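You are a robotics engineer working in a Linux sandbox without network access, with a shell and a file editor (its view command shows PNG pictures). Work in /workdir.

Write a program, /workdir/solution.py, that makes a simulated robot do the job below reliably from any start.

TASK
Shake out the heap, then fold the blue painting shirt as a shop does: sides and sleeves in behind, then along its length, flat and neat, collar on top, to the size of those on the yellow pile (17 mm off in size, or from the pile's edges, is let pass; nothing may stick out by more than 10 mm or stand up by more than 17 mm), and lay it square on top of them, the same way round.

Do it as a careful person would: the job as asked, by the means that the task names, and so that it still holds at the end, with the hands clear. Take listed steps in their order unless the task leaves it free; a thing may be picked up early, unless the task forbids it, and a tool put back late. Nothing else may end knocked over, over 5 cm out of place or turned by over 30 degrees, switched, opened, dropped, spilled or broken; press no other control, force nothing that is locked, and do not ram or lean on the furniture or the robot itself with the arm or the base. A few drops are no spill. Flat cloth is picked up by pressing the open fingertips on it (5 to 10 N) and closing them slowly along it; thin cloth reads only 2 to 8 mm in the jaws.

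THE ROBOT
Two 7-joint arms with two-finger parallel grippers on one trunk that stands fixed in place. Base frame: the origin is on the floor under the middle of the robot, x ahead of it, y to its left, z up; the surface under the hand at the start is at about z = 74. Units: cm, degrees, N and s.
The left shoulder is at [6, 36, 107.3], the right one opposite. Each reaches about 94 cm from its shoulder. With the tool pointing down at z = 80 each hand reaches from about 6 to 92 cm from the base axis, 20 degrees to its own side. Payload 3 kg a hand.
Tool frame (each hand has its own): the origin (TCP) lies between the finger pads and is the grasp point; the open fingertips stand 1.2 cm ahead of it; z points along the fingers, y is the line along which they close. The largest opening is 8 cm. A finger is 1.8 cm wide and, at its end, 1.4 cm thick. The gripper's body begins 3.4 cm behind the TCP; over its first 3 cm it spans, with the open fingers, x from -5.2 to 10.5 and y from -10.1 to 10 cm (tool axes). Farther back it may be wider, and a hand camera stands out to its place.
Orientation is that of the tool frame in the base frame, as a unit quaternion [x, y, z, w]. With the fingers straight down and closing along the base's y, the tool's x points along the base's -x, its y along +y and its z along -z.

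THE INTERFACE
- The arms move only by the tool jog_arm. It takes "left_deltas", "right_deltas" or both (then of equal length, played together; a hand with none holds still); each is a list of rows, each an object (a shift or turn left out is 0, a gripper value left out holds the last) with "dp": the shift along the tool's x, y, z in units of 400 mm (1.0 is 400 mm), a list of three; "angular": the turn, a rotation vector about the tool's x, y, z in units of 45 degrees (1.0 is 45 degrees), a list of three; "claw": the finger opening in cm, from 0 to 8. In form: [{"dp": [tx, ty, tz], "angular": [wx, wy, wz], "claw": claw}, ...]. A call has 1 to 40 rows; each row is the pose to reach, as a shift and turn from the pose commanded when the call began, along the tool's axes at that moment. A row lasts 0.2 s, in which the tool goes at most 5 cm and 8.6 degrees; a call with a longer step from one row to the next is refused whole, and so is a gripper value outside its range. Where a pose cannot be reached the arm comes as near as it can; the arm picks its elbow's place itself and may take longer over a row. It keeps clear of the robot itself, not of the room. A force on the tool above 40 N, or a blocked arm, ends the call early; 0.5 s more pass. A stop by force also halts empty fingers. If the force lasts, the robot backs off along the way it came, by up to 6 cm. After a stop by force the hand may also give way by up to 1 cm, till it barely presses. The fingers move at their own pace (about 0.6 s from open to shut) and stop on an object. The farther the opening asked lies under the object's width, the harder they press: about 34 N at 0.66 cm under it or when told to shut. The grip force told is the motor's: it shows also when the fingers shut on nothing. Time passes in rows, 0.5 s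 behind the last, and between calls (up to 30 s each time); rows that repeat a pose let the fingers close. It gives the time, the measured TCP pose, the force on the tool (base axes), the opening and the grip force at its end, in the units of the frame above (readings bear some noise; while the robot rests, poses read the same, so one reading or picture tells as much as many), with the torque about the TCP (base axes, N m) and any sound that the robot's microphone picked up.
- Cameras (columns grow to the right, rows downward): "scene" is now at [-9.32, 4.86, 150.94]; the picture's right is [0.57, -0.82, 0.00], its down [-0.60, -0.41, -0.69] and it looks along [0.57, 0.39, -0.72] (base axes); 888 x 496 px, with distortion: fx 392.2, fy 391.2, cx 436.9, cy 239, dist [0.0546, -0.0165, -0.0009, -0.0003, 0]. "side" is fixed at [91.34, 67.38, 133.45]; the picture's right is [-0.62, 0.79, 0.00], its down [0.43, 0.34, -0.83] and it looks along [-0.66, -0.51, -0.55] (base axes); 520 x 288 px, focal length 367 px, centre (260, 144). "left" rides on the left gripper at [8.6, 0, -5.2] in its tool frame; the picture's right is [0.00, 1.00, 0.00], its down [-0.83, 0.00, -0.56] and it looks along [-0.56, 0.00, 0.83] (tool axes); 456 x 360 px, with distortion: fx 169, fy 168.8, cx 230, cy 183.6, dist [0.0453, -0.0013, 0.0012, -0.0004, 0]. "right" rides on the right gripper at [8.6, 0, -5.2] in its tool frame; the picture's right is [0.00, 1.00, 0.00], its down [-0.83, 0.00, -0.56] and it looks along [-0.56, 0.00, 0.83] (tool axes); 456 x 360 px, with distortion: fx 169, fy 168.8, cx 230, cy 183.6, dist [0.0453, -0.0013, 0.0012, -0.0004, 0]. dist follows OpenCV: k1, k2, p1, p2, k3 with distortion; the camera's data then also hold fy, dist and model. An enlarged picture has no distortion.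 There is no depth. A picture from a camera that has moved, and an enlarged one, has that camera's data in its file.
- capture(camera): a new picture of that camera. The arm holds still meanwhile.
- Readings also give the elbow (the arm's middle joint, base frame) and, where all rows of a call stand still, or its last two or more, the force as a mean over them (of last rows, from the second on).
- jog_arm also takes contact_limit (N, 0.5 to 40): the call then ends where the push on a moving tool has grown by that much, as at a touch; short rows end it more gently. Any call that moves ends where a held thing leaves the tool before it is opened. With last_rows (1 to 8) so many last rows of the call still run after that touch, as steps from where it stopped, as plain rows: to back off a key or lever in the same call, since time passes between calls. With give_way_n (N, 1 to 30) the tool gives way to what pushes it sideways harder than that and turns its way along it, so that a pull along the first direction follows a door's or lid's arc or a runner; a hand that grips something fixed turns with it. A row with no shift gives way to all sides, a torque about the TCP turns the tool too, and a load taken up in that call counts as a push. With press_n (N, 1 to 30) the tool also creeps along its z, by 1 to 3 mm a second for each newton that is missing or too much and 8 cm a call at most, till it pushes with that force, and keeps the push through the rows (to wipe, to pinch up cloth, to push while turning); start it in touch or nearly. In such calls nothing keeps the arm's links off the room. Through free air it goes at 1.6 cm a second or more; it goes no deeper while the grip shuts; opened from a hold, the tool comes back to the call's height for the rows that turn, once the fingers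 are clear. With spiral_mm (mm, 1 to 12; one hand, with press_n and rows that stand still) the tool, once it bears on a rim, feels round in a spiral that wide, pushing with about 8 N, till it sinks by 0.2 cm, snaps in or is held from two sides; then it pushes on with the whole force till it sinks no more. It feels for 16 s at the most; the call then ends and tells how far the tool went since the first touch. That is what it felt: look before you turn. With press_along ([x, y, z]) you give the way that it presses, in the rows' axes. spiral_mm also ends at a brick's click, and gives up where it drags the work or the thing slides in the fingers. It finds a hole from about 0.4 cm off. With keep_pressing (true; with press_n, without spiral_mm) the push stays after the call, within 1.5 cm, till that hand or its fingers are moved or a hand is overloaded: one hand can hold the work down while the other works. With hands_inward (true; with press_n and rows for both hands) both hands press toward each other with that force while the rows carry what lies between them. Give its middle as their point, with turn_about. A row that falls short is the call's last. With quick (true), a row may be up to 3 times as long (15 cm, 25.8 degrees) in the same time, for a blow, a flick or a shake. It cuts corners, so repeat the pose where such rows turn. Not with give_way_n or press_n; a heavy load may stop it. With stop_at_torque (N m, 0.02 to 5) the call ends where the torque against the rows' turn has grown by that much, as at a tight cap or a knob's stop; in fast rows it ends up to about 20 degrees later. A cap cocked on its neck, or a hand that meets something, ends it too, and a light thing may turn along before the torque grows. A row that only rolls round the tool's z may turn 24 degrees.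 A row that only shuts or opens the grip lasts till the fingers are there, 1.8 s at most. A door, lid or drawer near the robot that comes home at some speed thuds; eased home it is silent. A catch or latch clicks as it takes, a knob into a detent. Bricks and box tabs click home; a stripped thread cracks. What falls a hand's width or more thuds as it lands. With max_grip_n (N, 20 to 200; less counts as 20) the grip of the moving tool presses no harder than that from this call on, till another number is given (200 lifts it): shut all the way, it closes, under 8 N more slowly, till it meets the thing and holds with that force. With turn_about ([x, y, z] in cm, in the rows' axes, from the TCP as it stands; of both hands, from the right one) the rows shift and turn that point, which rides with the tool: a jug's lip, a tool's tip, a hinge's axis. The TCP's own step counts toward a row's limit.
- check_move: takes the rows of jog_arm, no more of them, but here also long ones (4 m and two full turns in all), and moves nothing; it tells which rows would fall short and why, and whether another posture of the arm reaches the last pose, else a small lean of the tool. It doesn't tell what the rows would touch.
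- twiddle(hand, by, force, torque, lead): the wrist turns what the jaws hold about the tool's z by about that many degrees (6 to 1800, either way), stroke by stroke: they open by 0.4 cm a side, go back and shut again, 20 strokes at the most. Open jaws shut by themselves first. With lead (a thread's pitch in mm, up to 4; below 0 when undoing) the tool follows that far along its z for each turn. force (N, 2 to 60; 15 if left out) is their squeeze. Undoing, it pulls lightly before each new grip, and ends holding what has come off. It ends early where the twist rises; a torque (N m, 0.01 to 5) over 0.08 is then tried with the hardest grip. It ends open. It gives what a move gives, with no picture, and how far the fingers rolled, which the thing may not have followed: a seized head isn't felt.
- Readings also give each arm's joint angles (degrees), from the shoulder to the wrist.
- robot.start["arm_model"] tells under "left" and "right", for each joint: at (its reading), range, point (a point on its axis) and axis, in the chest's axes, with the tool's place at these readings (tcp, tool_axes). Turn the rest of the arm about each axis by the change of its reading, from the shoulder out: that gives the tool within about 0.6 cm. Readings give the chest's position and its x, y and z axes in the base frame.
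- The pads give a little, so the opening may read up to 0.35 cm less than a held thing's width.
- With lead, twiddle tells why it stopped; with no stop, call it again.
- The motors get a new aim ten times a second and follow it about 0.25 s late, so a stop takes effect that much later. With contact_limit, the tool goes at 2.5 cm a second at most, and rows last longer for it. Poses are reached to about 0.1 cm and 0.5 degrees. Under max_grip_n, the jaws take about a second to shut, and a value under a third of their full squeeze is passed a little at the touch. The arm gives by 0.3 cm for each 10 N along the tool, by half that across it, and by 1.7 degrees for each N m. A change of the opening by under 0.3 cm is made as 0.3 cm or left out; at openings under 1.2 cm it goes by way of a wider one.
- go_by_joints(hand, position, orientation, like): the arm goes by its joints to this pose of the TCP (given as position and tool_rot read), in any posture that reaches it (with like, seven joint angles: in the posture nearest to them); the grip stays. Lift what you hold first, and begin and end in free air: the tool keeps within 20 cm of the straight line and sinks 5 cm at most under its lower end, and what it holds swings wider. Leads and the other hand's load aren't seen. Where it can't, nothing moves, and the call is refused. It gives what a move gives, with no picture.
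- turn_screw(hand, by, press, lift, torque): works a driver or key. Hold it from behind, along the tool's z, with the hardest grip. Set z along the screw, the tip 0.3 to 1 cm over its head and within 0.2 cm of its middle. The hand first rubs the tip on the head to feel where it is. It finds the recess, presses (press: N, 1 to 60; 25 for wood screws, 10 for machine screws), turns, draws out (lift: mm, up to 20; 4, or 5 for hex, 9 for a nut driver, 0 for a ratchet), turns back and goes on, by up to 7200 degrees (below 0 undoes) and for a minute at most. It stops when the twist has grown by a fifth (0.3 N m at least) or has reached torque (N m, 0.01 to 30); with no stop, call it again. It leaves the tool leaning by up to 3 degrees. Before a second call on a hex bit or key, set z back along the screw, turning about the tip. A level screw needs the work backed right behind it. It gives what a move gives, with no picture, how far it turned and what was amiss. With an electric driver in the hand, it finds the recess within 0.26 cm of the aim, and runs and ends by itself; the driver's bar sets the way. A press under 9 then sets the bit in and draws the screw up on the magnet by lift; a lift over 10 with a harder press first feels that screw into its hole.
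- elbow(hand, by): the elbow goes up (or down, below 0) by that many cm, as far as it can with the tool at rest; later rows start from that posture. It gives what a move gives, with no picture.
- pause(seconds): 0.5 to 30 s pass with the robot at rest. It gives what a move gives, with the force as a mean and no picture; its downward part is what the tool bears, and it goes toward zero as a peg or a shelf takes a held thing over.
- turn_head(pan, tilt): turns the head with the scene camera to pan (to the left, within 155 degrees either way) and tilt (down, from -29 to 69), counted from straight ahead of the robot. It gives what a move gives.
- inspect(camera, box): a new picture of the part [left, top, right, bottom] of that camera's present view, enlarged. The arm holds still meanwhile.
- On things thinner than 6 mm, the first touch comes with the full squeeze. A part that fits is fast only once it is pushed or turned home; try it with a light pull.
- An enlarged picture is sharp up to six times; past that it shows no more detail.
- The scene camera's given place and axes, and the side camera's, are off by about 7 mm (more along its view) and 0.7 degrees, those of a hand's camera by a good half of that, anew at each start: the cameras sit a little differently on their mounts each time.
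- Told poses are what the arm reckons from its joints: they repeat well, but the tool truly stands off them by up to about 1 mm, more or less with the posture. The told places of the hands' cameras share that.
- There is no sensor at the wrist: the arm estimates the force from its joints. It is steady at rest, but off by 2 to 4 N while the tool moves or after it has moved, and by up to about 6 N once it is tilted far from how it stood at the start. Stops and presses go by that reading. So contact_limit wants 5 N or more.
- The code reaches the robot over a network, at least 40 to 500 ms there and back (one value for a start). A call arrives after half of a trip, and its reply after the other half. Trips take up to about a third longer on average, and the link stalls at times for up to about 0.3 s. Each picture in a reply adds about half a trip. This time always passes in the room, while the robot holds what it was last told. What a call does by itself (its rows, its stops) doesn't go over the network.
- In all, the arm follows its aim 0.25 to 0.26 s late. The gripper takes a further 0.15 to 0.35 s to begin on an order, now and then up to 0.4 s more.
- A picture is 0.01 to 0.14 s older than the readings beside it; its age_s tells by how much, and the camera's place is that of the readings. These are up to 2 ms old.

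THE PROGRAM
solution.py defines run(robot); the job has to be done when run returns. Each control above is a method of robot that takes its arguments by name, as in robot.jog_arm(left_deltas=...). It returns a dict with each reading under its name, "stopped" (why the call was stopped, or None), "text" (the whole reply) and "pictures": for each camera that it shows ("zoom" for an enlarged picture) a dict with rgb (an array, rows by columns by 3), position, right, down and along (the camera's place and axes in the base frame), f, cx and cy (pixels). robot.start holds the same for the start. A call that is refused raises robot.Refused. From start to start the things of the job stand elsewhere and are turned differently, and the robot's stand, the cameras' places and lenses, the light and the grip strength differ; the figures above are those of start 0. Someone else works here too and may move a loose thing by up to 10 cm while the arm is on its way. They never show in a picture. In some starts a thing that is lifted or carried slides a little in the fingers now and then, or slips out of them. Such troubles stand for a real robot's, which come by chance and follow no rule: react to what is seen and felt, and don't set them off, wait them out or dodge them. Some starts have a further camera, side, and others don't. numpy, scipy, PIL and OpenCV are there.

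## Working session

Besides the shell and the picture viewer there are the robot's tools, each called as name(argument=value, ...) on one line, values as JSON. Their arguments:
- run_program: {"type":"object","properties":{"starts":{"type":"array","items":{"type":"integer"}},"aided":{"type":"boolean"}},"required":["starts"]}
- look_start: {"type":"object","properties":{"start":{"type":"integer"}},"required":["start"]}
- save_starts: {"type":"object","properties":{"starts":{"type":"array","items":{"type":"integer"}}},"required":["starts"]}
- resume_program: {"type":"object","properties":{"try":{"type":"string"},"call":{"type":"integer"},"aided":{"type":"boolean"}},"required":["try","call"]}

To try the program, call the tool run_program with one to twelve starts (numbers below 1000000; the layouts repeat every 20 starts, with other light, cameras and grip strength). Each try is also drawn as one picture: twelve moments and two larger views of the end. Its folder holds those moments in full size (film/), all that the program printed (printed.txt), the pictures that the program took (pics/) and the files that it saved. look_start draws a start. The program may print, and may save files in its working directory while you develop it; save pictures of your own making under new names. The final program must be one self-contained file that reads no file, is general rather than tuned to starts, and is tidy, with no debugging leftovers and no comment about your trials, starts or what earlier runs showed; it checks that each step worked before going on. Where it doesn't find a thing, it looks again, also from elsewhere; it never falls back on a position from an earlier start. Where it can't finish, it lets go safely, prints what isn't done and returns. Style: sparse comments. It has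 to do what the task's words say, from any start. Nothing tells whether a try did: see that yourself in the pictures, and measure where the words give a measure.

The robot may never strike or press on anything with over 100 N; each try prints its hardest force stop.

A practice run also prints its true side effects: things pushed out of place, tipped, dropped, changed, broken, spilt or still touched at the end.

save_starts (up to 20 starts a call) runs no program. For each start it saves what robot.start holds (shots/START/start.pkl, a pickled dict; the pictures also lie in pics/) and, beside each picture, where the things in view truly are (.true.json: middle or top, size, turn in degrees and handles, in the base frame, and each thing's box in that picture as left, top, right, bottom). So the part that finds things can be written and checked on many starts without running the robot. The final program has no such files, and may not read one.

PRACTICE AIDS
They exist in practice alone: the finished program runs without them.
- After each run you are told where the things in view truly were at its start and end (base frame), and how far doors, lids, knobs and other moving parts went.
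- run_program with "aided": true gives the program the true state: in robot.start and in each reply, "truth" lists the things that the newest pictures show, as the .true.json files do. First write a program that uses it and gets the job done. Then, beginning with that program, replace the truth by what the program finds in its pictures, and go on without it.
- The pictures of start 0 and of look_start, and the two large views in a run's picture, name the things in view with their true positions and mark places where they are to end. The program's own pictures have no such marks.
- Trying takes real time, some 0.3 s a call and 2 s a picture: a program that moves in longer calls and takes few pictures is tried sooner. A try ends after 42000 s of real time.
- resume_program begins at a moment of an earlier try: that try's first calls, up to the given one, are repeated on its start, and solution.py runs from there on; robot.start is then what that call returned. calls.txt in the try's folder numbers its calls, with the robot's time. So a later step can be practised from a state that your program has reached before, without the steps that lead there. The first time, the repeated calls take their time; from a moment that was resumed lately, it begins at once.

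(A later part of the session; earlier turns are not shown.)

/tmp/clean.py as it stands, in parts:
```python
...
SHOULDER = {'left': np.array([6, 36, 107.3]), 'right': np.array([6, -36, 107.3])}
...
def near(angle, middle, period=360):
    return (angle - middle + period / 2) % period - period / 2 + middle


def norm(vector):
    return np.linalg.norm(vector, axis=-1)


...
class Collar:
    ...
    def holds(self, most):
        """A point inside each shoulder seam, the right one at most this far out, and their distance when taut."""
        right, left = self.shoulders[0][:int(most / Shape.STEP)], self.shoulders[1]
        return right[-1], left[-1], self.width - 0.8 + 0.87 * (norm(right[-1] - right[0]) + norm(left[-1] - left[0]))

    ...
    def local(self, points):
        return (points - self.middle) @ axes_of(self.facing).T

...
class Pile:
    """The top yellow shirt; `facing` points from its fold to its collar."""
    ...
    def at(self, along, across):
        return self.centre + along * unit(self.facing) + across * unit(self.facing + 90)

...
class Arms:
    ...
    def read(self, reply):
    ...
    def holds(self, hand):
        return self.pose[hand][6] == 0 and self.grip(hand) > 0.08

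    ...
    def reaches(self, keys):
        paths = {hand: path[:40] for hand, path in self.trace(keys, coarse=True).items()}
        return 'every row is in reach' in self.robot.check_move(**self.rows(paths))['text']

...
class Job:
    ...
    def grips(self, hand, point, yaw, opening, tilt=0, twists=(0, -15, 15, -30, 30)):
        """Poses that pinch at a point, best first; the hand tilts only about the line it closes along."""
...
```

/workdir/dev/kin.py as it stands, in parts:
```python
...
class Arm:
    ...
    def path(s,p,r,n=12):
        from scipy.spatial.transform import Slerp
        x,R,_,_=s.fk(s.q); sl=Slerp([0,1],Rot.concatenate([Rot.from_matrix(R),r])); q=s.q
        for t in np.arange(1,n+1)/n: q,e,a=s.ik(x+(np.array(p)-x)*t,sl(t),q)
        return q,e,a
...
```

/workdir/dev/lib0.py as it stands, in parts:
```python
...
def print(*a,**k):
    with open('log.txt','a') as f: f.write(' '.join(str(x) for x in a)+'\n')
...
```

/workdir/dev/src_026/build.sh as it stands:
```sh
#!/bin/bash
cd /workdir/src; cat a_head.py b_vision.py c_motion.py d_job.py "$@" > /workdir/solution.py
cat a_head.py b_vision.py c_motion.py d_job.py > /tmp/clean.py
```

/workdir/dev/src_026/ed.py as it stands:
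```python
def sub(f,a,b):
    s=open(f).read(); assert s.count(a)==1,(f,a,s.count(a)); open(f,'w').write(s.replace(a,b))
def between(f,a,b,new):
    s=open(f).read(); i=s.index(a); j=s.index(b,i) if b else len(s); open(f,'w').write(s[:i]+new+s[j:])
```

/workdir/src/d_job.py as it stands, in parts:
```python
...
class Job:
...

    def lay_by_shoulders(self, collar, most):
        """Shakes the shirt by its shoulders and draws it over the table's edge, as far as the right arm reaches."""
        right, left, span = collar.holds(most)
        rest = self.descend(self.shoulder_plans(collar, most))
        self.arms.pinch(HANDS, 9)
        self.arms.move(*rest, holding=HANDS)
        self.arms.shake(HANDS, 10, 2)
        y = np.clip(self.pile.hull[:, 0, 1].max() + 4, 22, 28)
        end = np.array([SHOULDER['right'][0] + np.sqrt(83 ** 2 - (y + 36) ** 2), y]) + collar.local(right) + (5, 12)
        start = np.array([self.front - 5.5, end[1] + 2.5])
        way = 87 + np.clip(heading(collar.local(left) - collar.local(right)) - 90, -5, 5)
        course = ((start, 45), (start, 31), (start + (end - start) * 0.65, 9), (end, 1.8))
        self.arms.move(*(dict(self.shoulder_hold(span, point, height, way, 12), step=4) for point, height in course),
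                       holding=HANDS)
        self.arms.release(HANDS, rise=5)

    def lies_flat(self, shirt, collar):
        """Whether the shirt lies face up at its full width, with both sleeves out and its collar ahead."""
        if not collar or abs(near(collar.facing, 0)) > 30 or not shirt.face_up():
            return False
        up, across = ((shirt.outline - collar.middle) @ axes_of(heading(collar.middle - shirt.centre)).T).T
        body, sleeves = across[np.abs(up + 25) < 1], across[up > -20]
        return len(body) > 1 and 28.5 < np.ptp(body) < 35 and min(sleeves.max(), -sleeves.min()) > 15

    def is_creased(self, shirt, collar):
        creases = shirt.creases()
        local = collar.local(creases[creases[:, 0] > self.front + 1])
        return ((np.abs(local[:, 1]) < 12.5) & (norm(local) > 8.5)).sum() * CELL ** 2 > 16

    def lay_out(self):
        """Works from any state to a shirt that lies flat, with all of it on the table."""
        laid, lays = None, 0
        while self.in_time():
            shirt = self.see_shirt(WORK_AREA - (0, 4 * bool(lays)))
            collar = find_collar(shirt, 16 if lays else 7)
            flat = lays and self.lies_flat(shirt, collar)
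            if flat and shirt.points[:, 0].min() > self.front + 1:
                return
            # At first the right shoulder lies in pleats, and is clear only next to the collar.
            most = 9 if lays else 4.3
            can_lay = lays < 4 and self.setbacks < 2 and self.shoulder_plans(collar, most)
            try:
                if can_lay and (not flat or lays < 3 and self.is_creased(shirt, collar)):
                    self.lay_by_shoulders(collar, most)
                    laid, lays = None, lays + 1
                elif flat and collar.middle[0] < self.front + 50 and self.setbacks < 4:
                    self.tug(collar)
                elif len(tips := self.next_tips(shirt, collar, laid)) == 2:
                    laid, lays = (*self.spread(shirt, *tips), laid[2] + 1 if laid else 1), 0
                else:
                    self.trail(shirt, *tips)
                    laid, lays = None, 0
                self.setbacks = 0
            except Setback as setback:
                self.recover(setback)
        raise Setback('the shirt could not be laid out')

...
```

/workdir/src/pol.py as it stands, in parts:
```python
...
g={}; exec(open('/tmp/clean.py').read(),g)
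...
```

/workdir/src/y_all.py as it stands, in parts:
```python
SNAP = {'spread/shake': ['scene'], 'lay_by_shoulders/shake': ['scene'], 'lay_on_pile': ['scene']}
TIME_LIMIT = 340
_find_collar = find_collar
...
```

```bash
cd /workdir/src; cat ed.py; python3 - <<'E'
from ed import *
sub('d_job.py', "if can_lay and (not flat or lays < 3 and self.is_creased(shirt, collar)):", "if can_lay and (not flat or lays == 1 or lays == 2 and self.is_creased(shirt, collar)):")
E
grep -n "lays == 1" d_job.py; ./build.sh z_dev.py y_all.py; sed -i 's/^TIME_LIMIT = 340/TIME_LIMIT = 380/' y_all.py; ./build.sh z_dev.py y_all.py; (timeout 500 python3 mock3.py fw 1 2 & timeout 500 python3 mock3.py fw 3 4 & wait); nproc
```

```text
def sub(f,a,b):
    s=open(f).read(); assert s.count(a)==1,(f,a,s.count(a)); open(f,'w').write(s.replace(a,b))
def between(f,a,b,new):
    s=open(f).read(); i=s.index(a); j=s.index(b,i) if b else len(s); open(f,'w').write(s[:i]+new+s[j:])
294:                if can_lay and (not flat or lays == 1 or lays == 2 and self.is_creased(shirt, collar)):
== seed 1 time 238 |0 l[-23,-12] trail |1 l[14,-44] r[-23,-12] spread |2 l[20,-13] trail |3 l[-23,-12] r[21,-11] spread |4 l[-15,-41] rNone |5 l[-13,-42] r[20,-13] spread |6 l[-11,-4] r[7,-3] lay_by_shoulders |7 l[0,-2] tug |8 |9
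    a pinch caught nothing. / flat / 
== seed 3 time 244 |0 l[12,-43] trail |1 l[-11,-5] r[13,-42] spread |2 l[-15,-41] trail |3 l[22,-11] r[-14,-43] spread |4 l[22,-10] trail |5 l[-14,-44] r[22,-11] spread |6 l[-11,-4] r[7,-3] lay_by_shoulders |7 l[0,-1] tug |8 |9
    flat / 
== seed 4 time 244 |0 l[2,-12] trail |1 l[-15,-41] trail |2 l[22,-11] r[-14,-43] spread |3 l[21,-10] trail |4 l[-11,-43] r[20,-12] spread |5 l[-11,-4] r[7,-3] lay_by_shoulders |6 l[-11,-4] r[10,-4] lay_by_shoulders |7 l[0,-2] tug |8 |9
    flat / 
times [244, 244] mean 244.0
== seed 2 time 594 |0 l[9,-15] trail |1 l[-8,-43] r[13,-16] spread |2 l[1,-2] trail |3 l[-4,-43] r[1,-1] spread |4 l[15,-41] r[3,-1] spread |5 l[-15,-41] trail |6 l[15,-6] r[-15,-42] spread |7 l[-10,-23] trail |8 l[16,-10] r[-11,-23] spread |9 l[-14,-44] trail |10 l[22,-11] r[-14,-42] spread |11 l[18,-10] trail |12 l[-15,-41] r[17,-8] spread |13 l[-22,-11] trail |14 l[14,-42] r[-22,-11] spread |15 l[22,-11] trail |16 l[-15,-41] r[23,-12] spread |17 l[-11,-4] r[7,-3] lay_by_shoulders |18 l[-11,-4] r[10,-4] lay_by_shoulders |19 l[0,-1] tug |20 |21
    flat / 
times [238, 594] mean 416.0
2
```

```bash
cd /workdir/src; cat > /tmp/dbg.py <<'E'
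_sp = Job.shoulder_plans
def sp(self, collar, most):
    r = _sp(self, collar, most)
    if collar:
        R, L, span = collar.holds(most)
        print('   plans', len(r), 'most', most, 'face', collar.face_up, round(collar.facing), [len(s)/4 for s in collar.shoulders], R.round(1), L.round(1), 'dist', norm(R-SHOULDER['right'][:2]).round(1))
    return r
Job.shoulder_plans = sp
E
cat /tmp/clean.py /tmp/dbg.py > /tmp/c2.py; (SOL=/tmp/c2.py timeout 500 python3 mock3.py fwp 1 & SOL=/tmp/c2.py timeout 500 python3 mock3.py fwp 3 & wait)
```

```text
== seed 3 time 244 |0 l[12,-43] trail |1 l[-11,-5] r[13,-42] spread |2 l[-15,-41] trail |3 l[22,-11] r[-14,-43] spread |4 l[22,-10] trail |5 l[-14,-44] r[22,-11] spread |6 l[-11,-4] r[7,-3] lay_by_shoulders |7 l[0,-1] tug |8 |9
       plans 0 most 4.3 face False 40 [8.5, 8.5] [65.2 51.1] [51.9 64.9] dist 105.3 /    plans 6 most 4.3 face True -43 [8.5, 8.5] [54.8 27. ] [66.3 41.8] dist 79.6 /    plans 6 most 4.3 face True -43 [8.5, 8.5] [54.8 27. ] [66.3 41.8] dist 79.6 /    plans 0 most 9 face True -4 [7.5, 8.5] [65.5 23.1] [66.4 45. ] dist 83.9 / flat / 
times [244] mean 244.0
== seed 1 time 238 |0 l[-23,-12] trail |1 l[14,-44] r[-23,-12] spread |2 l[20,-13] trail |3 l[-23,-12] r[21,-11] spread |4 l[-15,-41] rNone |5 l[-13,-42] r[20,-13] spread |6 l[-11,-4] r[7,-3] lay_by_shoulders |7 l[0,-2] tug |8 |9
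       plans 0 most 4.3 face False -42 [8.5, 8.5] [52.2 28. ] [63.3 43. ] dist 78.9 / a pinch caught nothing. /    plans 6 most 4.3 face True -49 [8.5, 8.5] [50.1 25.8] [63.4 39.4] dist 75.9 /    plans 6 most 4.3 face True -49 [8.5, 8.5] [50.1 25.8] [63.4 39.4] dist 75.9 /    plans 0 most 9 face True -2 [8.0, 8.5] [64.1 24.5] [64.9 45.8] dist 83.9 / flat / 
times [238] mean 238.0
```

```bash
cd /workdir/src; cat pol.py; cat > /tmp/t.py <<'E'
import sys; sys.path.insert(0,'/workdir/src')
exec(open('/tmp/clean.py').read())
class P:
    top=78.2
    def distance(s,p): return 20
j=Job.__new__(Job); j.pile=P(); j.front=35
for y in (22,25,28):
    for r in np.arange(79,87,1.):
        p=np.array([6+np.sqrt(r*r-(y+36)**2),y])
        print(y,r,[[ (round(g[3]),round(norm(g[4:6]))) for g in j.grips('right',p,way,4,6)[:2]] for way in (80,88,96)])
E
python3 /tmp/t.py
```

```text
"""What the policy would do on saved looks: python3 pol.py run[:p,p..] ..."""
from seq import *
import pickle
g={}; exec(open('/tmp/clean.py').read(),g)
def job_of(r):
    k=int(r.split('start')[1])%20
    class Rb: start=pickle.load(open(f'/workdir/shots/{k}/start.pkl','rb'))
    j=g['Job'](Rb); E=looks(r); pic=lambda n:{k:(np.array(v) if isinstance(v,list) else v) for k,v in P(r,n).items()}
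    s=[e for e in E if e[1].endswith('survey/look')]
    turned,straight=pic(s[0][0]),pic(s[1][0])
    heaps=[g['find_cloth'](p,'blue',g['find_table_front'](straight),76) for p in (turned,straight)]
    err=(heaps[0].centre-heaps[1].centre)/2
    j.camera_error=np.linalg.solve(np.array([straight['right'],straight['down']])[:,:2].T,err)
    j.front=g['find_table_front'](j.corrected(straight))
    e=[e for e in E if 'see_pile/look' in e[1]][0]
    j.pile=g['Pile'](g['find_cloth'](j.corrected(pic(e[0])),'yellow',j.front,76.2),78.2)
    return j,E,lambda n:j.corrected(pic(n))
if __name__=='__main__':
    ims=[];lab=[]
    for a in sys.argv[1:]:
        r,*ps=a.split(':'); j,E,pic=job_of(r); last=None
        L=open(f'/workdir/runs/{r}/printed.txt').read().split('\n')
        for e in E:
            if not re.search('inspect.*see_shirt',e[1]) or re.search('fold|measure',e[1]): continue
            if ps and str(e[0]) not in ps[0].split(','): continue
            i=[n for n,l in enumerate(L) if l.startswith('  '+e[4]+' ')][0]
            prev=[l for l in L[:i] if 'release' in l]; laid=None
            if prev and re.search('spread|diagonal',prev[-1]):
                m=re.findall(r'[lr] (\[\S+\]) w',prev[-1]); l,rr=[np.array(ast.literal_eval(x))[:2] for x in m]; laid=(rr,l,1)
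            sh=g['find_cloth'](pic(e[0]),'blue',j.front); c=g['find_collar'](sh,7); pl=j.shoulder_plans(c,4.3)
            tips=list(c.holds(4.3)[:2]) if pl else j.next_tips(sh,c,laid)
            im=draw(r,e); f=lambda p:(int((80-p[1])*5),int((88-p[0])*5))
            for p,n in zip(tips,'RL' if len(tips)==2 else 'L'):
                cv2.circle(im,f(p),6,(255,0,255),2); cv2.putText(im,n,(f(p)[0]+7,f(p)[1]),0,.5,(255,0,255),2)
            if c: cv2.arrowedLine(im,f(c.middle),f(c.middle+5*g['unit'](c.facing)),(0,255,255) if c.face_up else (0,0,0),2)
            ims.append(im); lab.append(f"{r[-7:]} p{e[0]} {'SH' if pl else len(tips)} laid={bool(laid)} {c and round(c.misfit,1)}")
    montage(ims,6,labels=lab)
22 79.0 [[(80, 6), (65, 6)], [(88, 6), (73, 6)], [(96, 6), (81, 6)]]
22 80.0 [[(80, 6), (65, 6)], [(88, 6), (73, 6)], [(96, 6), (81, 6)]]
22 81.0 [[(80, 9), (65, 8)], [(88, 10), (73, 8)], [(96, 11), (81, 9)]]
22 82.0 [[(80, 13), (65, 11)], [(88, 14), (73, 12)], [(96, 17), (81, 13)]]
22 83.0 [[(80, 17), (65, 15)], [(88, 20), (73, 16)], [(96, 24), (81, 17)]]
22 84.0 [[(80, 22), (65, 19)], [(88, 26), (73, 20)], [(81, 22), (96, 27)]]
22 85.0 [[(80, 24), (65, 23)], [(73, 25), (58, 22)], [(81, 24), (66, 23)]]
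22 86.0 [[(65, 24), (50, 26)], [(73, 27), (58, 27)], [(66, 25)]]
25 79.0 [[(80, 6), (65, 6)], [(88, 6), (73, 6)], [(96, 6), (81, 6)]]
25 80.0 [[(80, 6), (65, 6)], [(88, 6), (73, 6)], [(96, 6), (81, 6)]]
25 81.0 [[(80, 8), (65, 8)], [(88, 9), (73, 8)], [(96, 11), (81, 9)]]
25 82.0 [[(80, 12), (65, 11)], [(88, 14), (73, 11)], [(96, 16), (81, 12)]]
25 83.0 [[(80, 16), (65, 14)], [(88, 19), (73, 15)], [(96, 22), (81, 17)]]
25 84.0 [[(80, 21), (65, 18)], [(88, 24), (73, 19)], [(96, 24), (81, 21)]]
25 85.0 [[(80, 27), (65, 22)], [(88, 26), (73, 24)], [(81, 27), (66, 23)]]
25 86.0 [[(65, 27), (50, 25)], [(73, 26), (58, 26)], [(66, 24)]]
28 79.0 [[(80, 6), (65, 6)], [(88, 6), (73, 6)], [(96, 6), (81, 6)]]
28 80.0 [[(80, 6), (65, 6)], [(88, 6), (73, 6)], [(96, 6), (81, 6)]]
28 81.0 [[(80, 8), (65, 7)], [(88, 9), (73, 8)], [(96, 10), (81, 8)]]
28 82.0 [[(80, 12), (65, 11)], [(88, 13), (73, 11)], [(96, 15), (81, 12)]]
28 83.0 [[(80, 16), (65, 14)], [(88, 18), (73, 15)], [(96, 20), (81, 16)]]
28 84.0 [[(80, 20), (65, 18)], [(88, 23), (73, 19)], [(96, 27), (81, 21)]]
28 85.0 [[(80, 25), (65, 22)], [(88, 25), (73, 23)], [(81, 26), (66, 22)]]
28 86.0 [[(80, 27), (65, 27)], [(73, 25), (58, 26)], [(66, 27)]]
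```

```bash
cd /workdir/src; python3 - <<'E'
from ed import *
sub('d_job.py', "    def lay_by_shoulders(self, collar, most):\n        \"\"\"Shakes the shirt by its shoulders and draws it over the table's edge, as far as the right arm reaches.\"\"\"",
 "    def lay_by_shoulders(self, collar, most, reach):\n        \"\"\"Shakes the shirt by its shoulders and draws it over the table's edge, to this reach of the right arm.\"\"\"")
sub('d_job.py', "np.sqrt(83 ** 2 - (y + 36) ** 2), y])", "np.sqrt(reach ** 2 - (y + 36) ** 2), y])")
sub('d_job.py', "most = 9 if lays else 4.3", "most, reach = (9, 83) if lays else (4.3, 78.5)")
sub('d_job.py', "self.lay_by_shoulders(collar, most)\n", "self.lay_by_shoulders(collar, most, reach)\n")
E
./build.sh z_dev.py y_all.py; cat /tmp/clean.py /tmp/dbg.py > /tmp/c2.py; (SOL=/tmp/c2.py timeout 570 python3 mock3.py fwp 1 20 & SOL=/tmp/c2.py timeout 570 python3 mock3.py fwp 3 18 & wait)
```

```text
== seed 1 time 265 |0 l[-23,-12] trail |1 l[14,-44] r[-23,-12] spread |2 l[20,-13] trail |3 l[-23,-12] r[21,-11] spread |4 l[-15,-41] rNone |5 l[-13,-42] r[20,-13] spread |6 l[-11,-4] r[7,-3] lay_by_shoulders |7 l[-11,-4] r[11,-4] lay_by_shoulders |8 l[0,-2] tug |9 |10
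       plans 0 most 4.3 face False -42 [8.5, 8.5] [52.2 28. ] [63.3 43. ] dist 78.9 / a pinch caught nothing. /    plans 6 most 4.3 face True -49 [8.5, 8.5] [50.1 25.8] [63.4 39.4] dist 75.9 /    plans 6 most 4.3 face True -49 [8.5, 8.5] [50.1 25.8] [63.4 39.4] dist 75.9 /    plans 6 most 9 face True -4 [8.5, 8.5] [55.7 23.8] [57.5 46.4] dist 77.7 /    plans 6 most 9 face True -4 [8.5, 8.5] [55.7 23.8] [57.5 46.4] dist 77.7 /    plans 0 most 9 face True -5 [8.5, 8.5] [63.3 23.6] [65.2 46.2] dist 82.6 / flat / 
== seed 3 time 271 |0 l[12,-43] trail |1 l[-11,-5] r[13,-42] spread |2 l[-15,-41] trail |3 l[22,-11] r[-14,-43] spread |4 l[22,-10] trail |5 l[-14,-44] r[22,-11] spread |6 l[-11,-4] r[7,-3] lay_by_shoulders |7 l[-11,-4] r[10,-5] lay_by_shoulders |8 l[0,-1] tug |9 |10
       plans 0 most 4.3 face False 40 [8.5, 8.5] [65.2 51.1] [51.9 64.9] dist 105.3 /    plans 6 most 4.3 face True -43 [8.5, 8.5] [54.8 27. ] [66.3 41.8] dist 79.6 /    plans 6 most 4.3 face True -43 [8.5, 8.5] [54.8 27. ] [66.3 41.8] dist 79.6 /    plans 6 most 9 face True -5 [6.25, 8.5] [58.  25.1] [59.6 45.3] dist 80.3 /    plans 6 most 9 face True -5 [6.25, 8.5] [58.  25.1] [59.6 45.3] dist 80.3 /    plans 0 most 9 face True -3 [6.0, 8.5] [66.2 25.1] [66.2 45.7] dist 85.8 / flat / 
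== seed 20 time 241 |0 l[-22,-11] trail |1 l[15,-44] r[-23,-12] spread |2 l[22,-11] trail |3 l[-15,-44] r[22,-12] spread |4 l[-11,-4] r[7,-3] lay_by_shoulders |5 l[-11,-4] r[10,-4] lay_by_shoulders |6 l[-11,-4] r[10,-5] lay_by_shoulders |7 l[0,-1] tug |8 |9
       plans 0 most 4.3 face False -41 [8.5, 8.5] [55.8 27.8] [66.9 43.2] dist 80.9 /    plans 6 most 4.3 face True -39 [8.5, 8.5] [55.4 27.3] [66.  43.2] dist 80.3 /    plans 6 most 4.3 face True -39 [8.5, 8.5] [55.4 27.3] [66.  43.2] dist 80.3 /    plans 6 most 9 face True -4 [6.0, 8.5] [52.5 30. ] [53.  50.4] dist 80.8 /    plans 6 most 9 face True -4 [6.0, 8.5] [52.5 30. ] [53.  50.4] dist 80.8 /    plans 2 most 9 face True -1 [6.25, 8.5] [60.1 30.3] [60.1 50.5] dist 85.6 /    plans 2 most 9 face True -1 [6.25, 8.5] [60.1 30.3] [60.1 50.5] dist 85.6 /    plans 0 most 9 face True -1 [6.25, 8.5] [60.2 30. ] [59.9 50.2] dist 85.4 / flat / 
times [265, 241] mean 253.0
== seed 18 time 325 |0 l[-15,-31] trail |1 l[22,-11] r[-15,-34] spread |2 l[5,-1] r[-14,-39] spread |3 l[15,-41] trail |4 l[-8,-2] r[15,-43] spread |5 l[23,-13] trail |6 l[-15,-41] r[23,-12] spread |7 l[-11,-4] r[7,-3] lay_by_shoulders |8 lNone r[11,-4] |9 l[-11,-4] r[12,-5] lay_by_shoulders |10 l[0,-2] tug |11 |12
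       plans 6 most 4.3 face True -39 [8.5, 8.5] [53.8 27.7] [64.7 43.6] dist 79.7 /    plans 6 most 4.3 face True -39 [8.5, 8.5] [53.8 27.7] [64.7 43.6] dist 79.7 /    plans 6 most 9 face True -3 [6.25, 8.5] [57.4 25.6] [58.3 45.9] dist 80.3 /    plans 6 most 9 face True -3 [6.25, 8.5] [57.4 25.6] [58.3 45.9] dist 80.3 / a pinch caught nothing. /    plans 6 most 9 face True -2 [6.75, 8.5] [56.  25.8] [56.9 46.6] dist 79.5 /    plans 6 most 9 face True -2 [6.75, 8.5] [56.  25.8] [56.9 46.6] dist 79.5 /    plans 0 most 9 face True -4 [7.5, 8.5] [64.1 24.9] [65.2 46.4] dist 84.1 / flat / 
times [271, 325] mean 298.0
```

```bash
cd /workdir/src; cat tf.py; grep -n "PILES" mock2.py | head -3; cat > /tmp/t.py <<'E'
import sys; sys.path.insert(0,'/workdir/src')
from mock2 import PILES
exec(open('/tmp/clean.py').read())
for k in range(20):
    t=PILES[k]; p=Pile.__new__(Pile); p.top=78.2; p.centre=np.array(t['centre'][:2]); p.facing=near(t['yaw']+90,0); p.length,p.width=23.1,19.1
    p.hull=cv2.convexHull(np.array([p.at(a*11.55,b*9.55) for a in (-1,1) for b in (-1,1)],np.float32))
    j=Job.__new__(Job); j.pile=p; j.front=35
    out=[]
    y0=np.clip(p.hull[:,0,1].max()+4,22,28)
    for y in (y0,y0+2,y0+4):
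        best=None
        for x in np.arange(72,48,-1.):
            if len(j.grips('right',np.array([x,y+1.5]),88,4,6))>0: best=x;break
        out.append((round(y),best,round(6+np.sqrt(83**2-(y+36)**2))))
    print(k,p.centre.round(),round(p.facing),out)
E
python3 /tmp/t.py
```

```text
"""Kinematic check of the folding on all layouts with the scripted mock."""
import sys,os; os.environ['OPENBLAS_NUM_THREADS']='1'
from mock2 import *
import traceback
for k in sys.argv[2:]:
    g={}; exec(compile(open('/tmp/clean.py').read(),'solution.py','exec'),g); m=Mock(int(k),verbose='v' in sys.argv[1]); j=g['Job'](m)
    try:
        j.survey(); y=np.clip(j.pile.hull[:,0,1].max()+5,22,29)
        m.neck=(np.array([83.,y+11.5]),-3); m.set(FLAT,True); sh=j.see_shirt(); c=g['find_collar'](sh,16)
        e=j.fold_first_side(); s=j.fold_second_side(*e); j.lay_on_pile(*s)
        for side in (1,-1): j.nudge(6,side)
        j.pat(); print(k,'ok',np.round(e[0],1),e[1],'t',round(m.t),'checks',m.checks,np.round(j.see_result()[1],1))
    except Exception: print(k,traceback.format_exc()[-500:])
    [print('    ',w[:200]) for w in m.warn if not w.startswith('GAP') or float(w.split()[-1])<-1]
6:from piles import P as PILES
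107:        t=PILES[s.k]; f=t['yaw']+90; n=np.array(t['centre'][:2])+11.15*U(f)
0 [59. 10.] 23 [(27, np.float64(57.0), 60), (29, np.float64(58.0), 57), (31, np.float64(59.0), 54)]
1 [68.  9.] 4 [(23, np.float64(60.0), 64), (25, np.float64(60.0), 62), (27, np.float64(61.0), 60)]
2 [57.  4.] -31 [(22, np.float64(69.0), 65), (24, np.float64(67.0), 63), (26, np.float64(65.0), 61)]
3 [64.  8.] -2 [(22, np.float64(62.0), 65), (24, np.float64(59.0), 63), (26, np.float64(57.0), 61)]
4 [51.  3.] 3 [(22, np.float64(69.0), 65), (24, np.float64(67.0), 63), (26, np.float64(65.0), 61)]
5 [64.  8.] 3 [(22, np.float64(62.0), 65), (24, np.float64(59.0), 63), (26, np.float64(59.0), 61)]
6 [51.  2.] -11 [(22, np.float64(69.0), 65), (24, np.float64(67.0), 63), (26, np.float64(65.0), 61)]
7 [62. -1.] 6 [(22, np.float64(69.0), 65), (24, np.float64(67.0), 63), (26, np.float64(65.0), 61)]
8 [58. 10.] -17 [(26, np.float64(57.0), 61), (28, np.float64(54.0), 59), (30, np.float64(60.0), 56)]
9 [69.  7.] -16 [(24, np.float64(62.0), 64), (26, np.float64(63.0), 62), (28, np.float64(63.0), 59)]
10 [63.  6.] 5 [(22, np.float64(62.0), 65), (24, np.float64(60.0), 63), (26, np.float64(65.0), 61)]
11 [64.  0.] 3 [(22, np.float64(69.0), 65), (24, np.float64(67.0), 63), (26, np.float64(65.0), 61)]
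12 [52.  1.] -7 [(22, np.float64(69.0), 65), (24, np.float64(67.0), 63), (26, np.float64(65.0), 61)]
13 [66.  7.] -27 [(25, np.float64(61.0), 62), (27, np.float64(62.0), 60), (29, np.float64(62.0), 58)]
14 [62.  2.] -1 [(22, np.float64(69.0), 65), (24, np.float64(67.0), 63), (26, np.float64(65.0), 61)]
15 [64.  7.] 13 [(23, np.float64(60.0), 64), (25, np.float64(62.0), 62), (27, np.float64(64.0), 60)]
16 [58.  7.] -3 [(22, np.float64(62.0), 65), (24, np.float64(59.0), 63), (26, np.float64(65.0), 61)]
17 [63.  9.] 23 [(26, np.float64(61.0), 61), (28, np.float64(60.0), 59), (30, np.float64(60.0), 56)]
18 [61.  8.] -11 [(24, np.float64(60.0), 64), (26, np.float64(58.0), 62), (28, np.float64(55.0), 59)]
19 [65.  1.] -11 [(22, np.float64(69.0), 65), (24, np.float64(67.0), 63), (26, np.float64(65.0), 61)]
```

```bash
cd /workdir/src; python3 - <<'E'
from ed import *
sub('d_job.py', "    def lay_by_shoulders(self, collar, most, reach):\n        \"\"\"Shakes the shirt by its shoulders and draws it over the table's edge, to this reach of the right arm.\"\"\"",
 '''    def collar_site(self):
        """The farthest place for the collar at which the right hand can take its shoulder again."""
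        spot = np.array([self.front + 31, np.clip(self.pile.hull[:, 0, 1].max() + 4, 22, 28)])
        while spot[0] > self.front + 21 and (norm(spot - SHOULDER['right'][:2]) > 83
                                             or not self.grips('right', spot + (1, 1.5), 88, 4, 6)):
            spot[0] -= 0.5
        return spot + (5, 12)

    def lay_by_shoulders(self, collar, most):
        """Shakes the shirt by its shoulders and draws it out over the table's edge."""''')
between('d_job.py', "        y = np.clip(self.pile.hull[:, 0, 1].max() + 4, 22, 28)\n        end =", "        start = np.array([self.front - 5.5", "        end = self.collar_site() + collar.local(right)\n")
sub('d_job.py', "most, reach = (9, 83) if lays else (4.3, 78.5)", "most = 9 if lays else 4.3")
sub('d_job.py', "self.lay_by_shoulders(collar, most, reach)\n", "self.lay_by_shoulders(collar, most)\n")
E
./build.sh z_dev.py y_all.py; cat /tmp/clean.py /tmp/dbg.py > /tmp/c2.py; (SOL=/tmp/c2.py timeout 570 python3 mock3.py fwp 1 20 & SOL=/tmp/c2.py timeout 570 python3 mock3.py fwp 3 18 & wait)
```

```text
== seed 3 time 272 |0 l[12,-43] trail |1 l[-11,-5] r[13,-42] spread |2 l[-15,-41] trail |3 l[22,-11] r[-14,-43] spread |4 l[22,-10] trail |5 l[-14,-44] r[22,-11] spread |6 l[-11,-4] r[7,-3] lay_by_shoulders |7 l[-11,-4] r[11,-4] lay_by_shoulders |8 l[0,-2] tug |9 |10
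       plans 0 most 4.3 face False 40 [8.5, 8.5] [65.2 51.1] [51.9 64.9] dist 105.3 /    plans 6 most 4.3 face True -43 [8.5, 8.5] [54.8 27. ] [66.3 41.8] dist 79.6 /    plans 6 most 4.3 face True -43 [8.5, 8.5] [54.8 27. ] [66.3 41.8] dist 79.6 /    plans 2 most 9 face True -4 [6.25, 8.5] [61.  24.9] [61.6 45.2] dist 82.1 /    plans 2 most 9 face True -4 [6.25, 8.5] [61.  24.9] [61.6 45.2] dist 82.1 /    plans 0 most 9 face True -3 [6.0, 8.5] [61.2 25.2] [61.3 45.5] dist 82.4 / flat / 
== seed 1 time 292 |0 l[-23,-12] trail |1 l[14,-44] r[-23,-12] spread |2 l[20,-13] trail |3 l[-23,-12] r[21,-11] spread |4 l[-15,-41] rNone |5 l[-13,-42] r[20,-13] spread |6 l[-11,-4] r[7,-3] lay_by_shoulders |7 l[-11,-4] r[11,-4] lay_by_shoulders |8 l[-11,-4] r[10,-4] lay_by_shoulders |9 l[0,-2] tug |10 |11
       plans 0 most 4.3 face False -42 [8.5, 8.5] [52.2 28. ] [63.3 43. ] dist 78.9 / a pinch caught nothing. /    plans 6 most 4.3 face True -49 [8.5, 8.5] [50.1 25.8] [63.4 39.4] dist 75.9 /    plans 6 most 4.3 face True -49 [8.5, 8.5] [50.1 25.8] [63.4 39.4] dist 75.9 /    plans 6 most 9 face True -3 [7.0, 8.5] [58.5 26.2] [59.9 46.6] dist 81.4 /    plans 6 most 9 face True -3 [7.0, 8.5] [58.5 26.2] [59.9 46.6] dist 81.4 /    plans 2 most 9 face True -2 [6.25, 8.5] [59.8 26.9] [60.1 47.2] dist 82.8 /    plans 2 most 9 face True -2 [6.25, 8.5] [59.8 26.9] [60.1 47.2] dist 82.8 /    plans 2 most 9 face True -2 [6.0, 8.5] [60.  26.2] [60.1 46.4] dist 82.4 / flat / 
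== seed 18 time 325 |0 l[-15,-31] trail |1 l[22,-11] r[-15,-34] spread |2 l[5,-1] r[-14,-39] spread |3 l[15,-41] trail |4 l[-8,-2] r[15,-43] spread |5 l[23,-13] trail |6 l[-15,-41] r[23,-12] spread |7 l[-11,-4] r[7,-3] lay_by_shoulders |8 lNone r[10,-4] |9 l[-11,-4] r[10,-5] lay_by_shoulders |10 l[0,-2] tug |11 |12
       plans 6 most 4.3 face True -39 [8.5, 8.5] [53.8 27.7] [64.7 43.6] dist 79.7 /    plans 6 most 4.3 face True -39 [8.5, 8.5] [53.8 27.7] [64.7 43.6] dist 79.7 /    plans 2 most 9 face True -3 [6.0, 8.5] [60.5 25.4] [61.  45.8] dist 82.1 /    plans 2 most 9 face True -3 [6.0, 8.5] [60.5 25.4] [61.  45.8] dist 82.1 / a pinch caught nothing. /    plans 4 most 9 face True -2 [6.5, 8.5] [59.3 26.1] [60.  46.5] dist 81.8 /    plans 4 most 9 face True -2 [6.5, 8.5] [59.3 26.1] [60.  46.5] dist 81.8 /    plans 0 most 9 face True -2 [6.0, 8.5] [60.2 26.2] [60.3 46.6] dist 82.5 / flat / 
times [272, 325] mean 298.5
== seed 20 time 431 |0 l[-22,-11] trail |1 l[15,-44] r[-23,-12] spread |2 l[22,-11] trail |3 l[-15,-44] r[22,-12] spread |4 l[-11,-4] r[7,-3] lay_by_shoulders |5 l[-11,-4] r[10,-4] lay_by_shoulders |6 l[-11,-4] r[10,-5] lay_by_shoulders |7 l[-11,-4] r[12,-5] lay_by_shoulders |8 l[-23,-13] rNone |9 l[-22,-12] r[16,-20] spread |10 l[-15,-41] r[20,-16] spread |11 l[-11,-4] r[7,-3] lay_by_shoulders |12 l[-11,-4] r[11,-4] lay_by_shoulders |13 l[-11,-4] r[11,-4] lay_by_shoulders |14 l[0,-3] tug |15 |16
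       plans 0 most 4.3 face False -41 [8.5, 8.5] [55.8 27.8] [66.9 43.2] dist 80.9 /    plans 6 most 4.3 face True -39 [8.5, 8.5] [55.4 27.3] [66.  43.2] dist 80.3 /    plans 6 most 4.3 face True -39 [8.5, 8.5] [55.4 27.3] [66.  43.2] dist 80.3 /    plans 6 most 9 face True -5 [6.25, 8.5] [55.  29.1] [56.4 49.6] dist 81.5 /    plans 6 most 9 face True -5 [6.25, 8.5] [55.  29.1] [56.4 49.6] dist 81.5 /    plans 6 most 9 face True -4 [6.25, 8.5] [54.8 29.3] [55.8 49.6] dist 81.5 /    plans 6 most 9 face True -4 [6.25, 8.5] [54.8 29.3] [55.8 49.6] dist 81.5 /    plans 6 most 9 face True -5 [6.5, 8.5] [54.6 29.1] [55.9 50. ] dist 81.2 /    plans 6 most 9 face True -5 [6.5, 8.5] [54.6 29.1] [55.9 50. ] dist 81.2 / a pinch caught nothing. /    plans 6 most 4.3 face True -27 [8.5, 8.5] [55.5 29.2] [62.7 46.9] dist 81.8 /    plans 6 most 4.3 face True -27 [8.5, 8.5] [55.5 29.2] [62.7 46.9] dist 81.8 /    plans 6 most 9 face True -5 [8.5, 8.5] [53.4 27.2] [55.7 49.5] dist 79.0 /    plans 6 most 9 face True -5 [8.5, 8.5] [53.4 27.2] [55.7 49.5] dist 79.0 /    plans 6 most 9 face True -4 [8.5, 8.5] [54.1 27.6] [55.7 50.5] dist 79.8 /    plans 6 most 9 face True -4 [8.5, 8.5] [54.1 27.6] [55.7 50.5] dist 79.8 /    plans 6 most 9 face True -4 [8.5, 8.5] [54.3 26.9] [56.1 49.7] dist 79.3 / flat / 
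times [292, 431] mean 361.5
```

View /workdir/dev/m1.jpg

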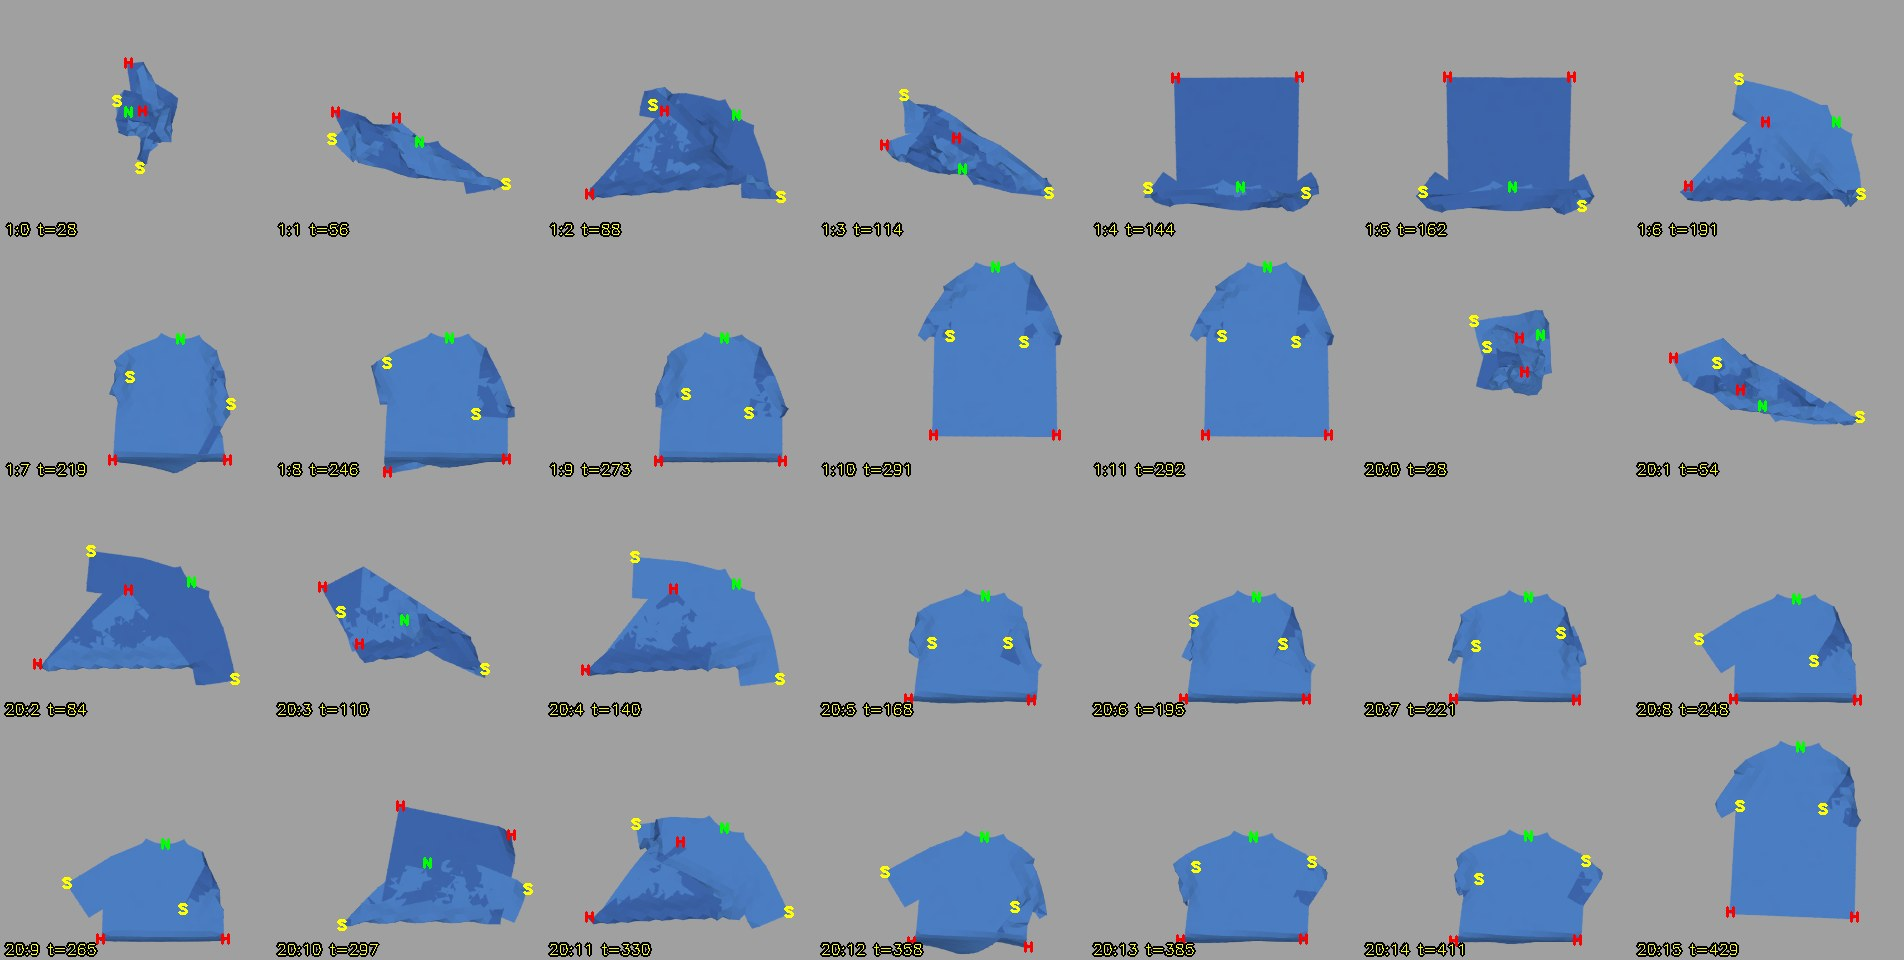

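```bash
cd /workdir/src; python3 - <<'E'
from ed import *
sub('d_job.py', "        body, sleeves = across[np.abs(up + 25) < 1], across[up > -20]\n",
"        waist = min(25, collar.middle[0] - self.front - 2)\n        body, sleeves = across[np.abs(up + waist) < 1], across[up > -20]\n")
E
./build.sh z_dev.py y_all.py; (timeout 570 python3 mock3.py fw 20 & timeout 570 python3 mock3.py fw 8 & wait); python3 -m pyflakes /tmp/clean.py 2>&1 | head; rm -rf ../dev/src_028; cp -r /workdir/src ../dev/src_028
```

```text
== seed 20 time 241 |0 l[-22,-11] trail |1 l[15,-44] r[-23,-12] spread |2 l[22,-11] trail |3 l[-15,-44] r[22,-12] spread |4 l[-11,-4] r[7,-3] lay_by_shoulders |5 l[-11,-4] r[10,-4] lay_by_shoulders |6 l[-11,-4] r[10,-5] lay_by_shoulders |7 l[0,-2] tug |8 |9
    flat / 
times [241] mean 241.0
== seed 8 time 513 |0 l[15,-38] trail |1 l[-22,-11] r[15,-40] spread |2 l[22,-11] trail |3 l[17,-13] trail |4 l[-9,-22] r[10,-13] lay_by_shoulders |5 l[-11,-22] r[14,-12] lay_by_shoulders |6 l[-8,-21] r[14,-12] lay_by_shoulders |7 l[-9,-22] r[14,-14] lay_by_shoulders |8 l[-6,-43] trail |9 l[22,-14] r[-13,-43] spread |10 l[21,-10] trail |11 l[-23,-12] r[21,-10] spread |12 l[-14,-44] r[20,-12] spread |13 l[-11,-4] rNone |14 l[-11,-4] r[7,-3] lay_by_shoulders |15 l[-11,-4] r[11,-4] lay_by_shoulders |16 l[-11,-4] r[11,-4] lay_by_shoulders |17 l[0,-2] tug |18 |19
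    a pinch caught nothing. / flat / 
times [513] mean 513.0
python3.13: No module named pyflakes
```

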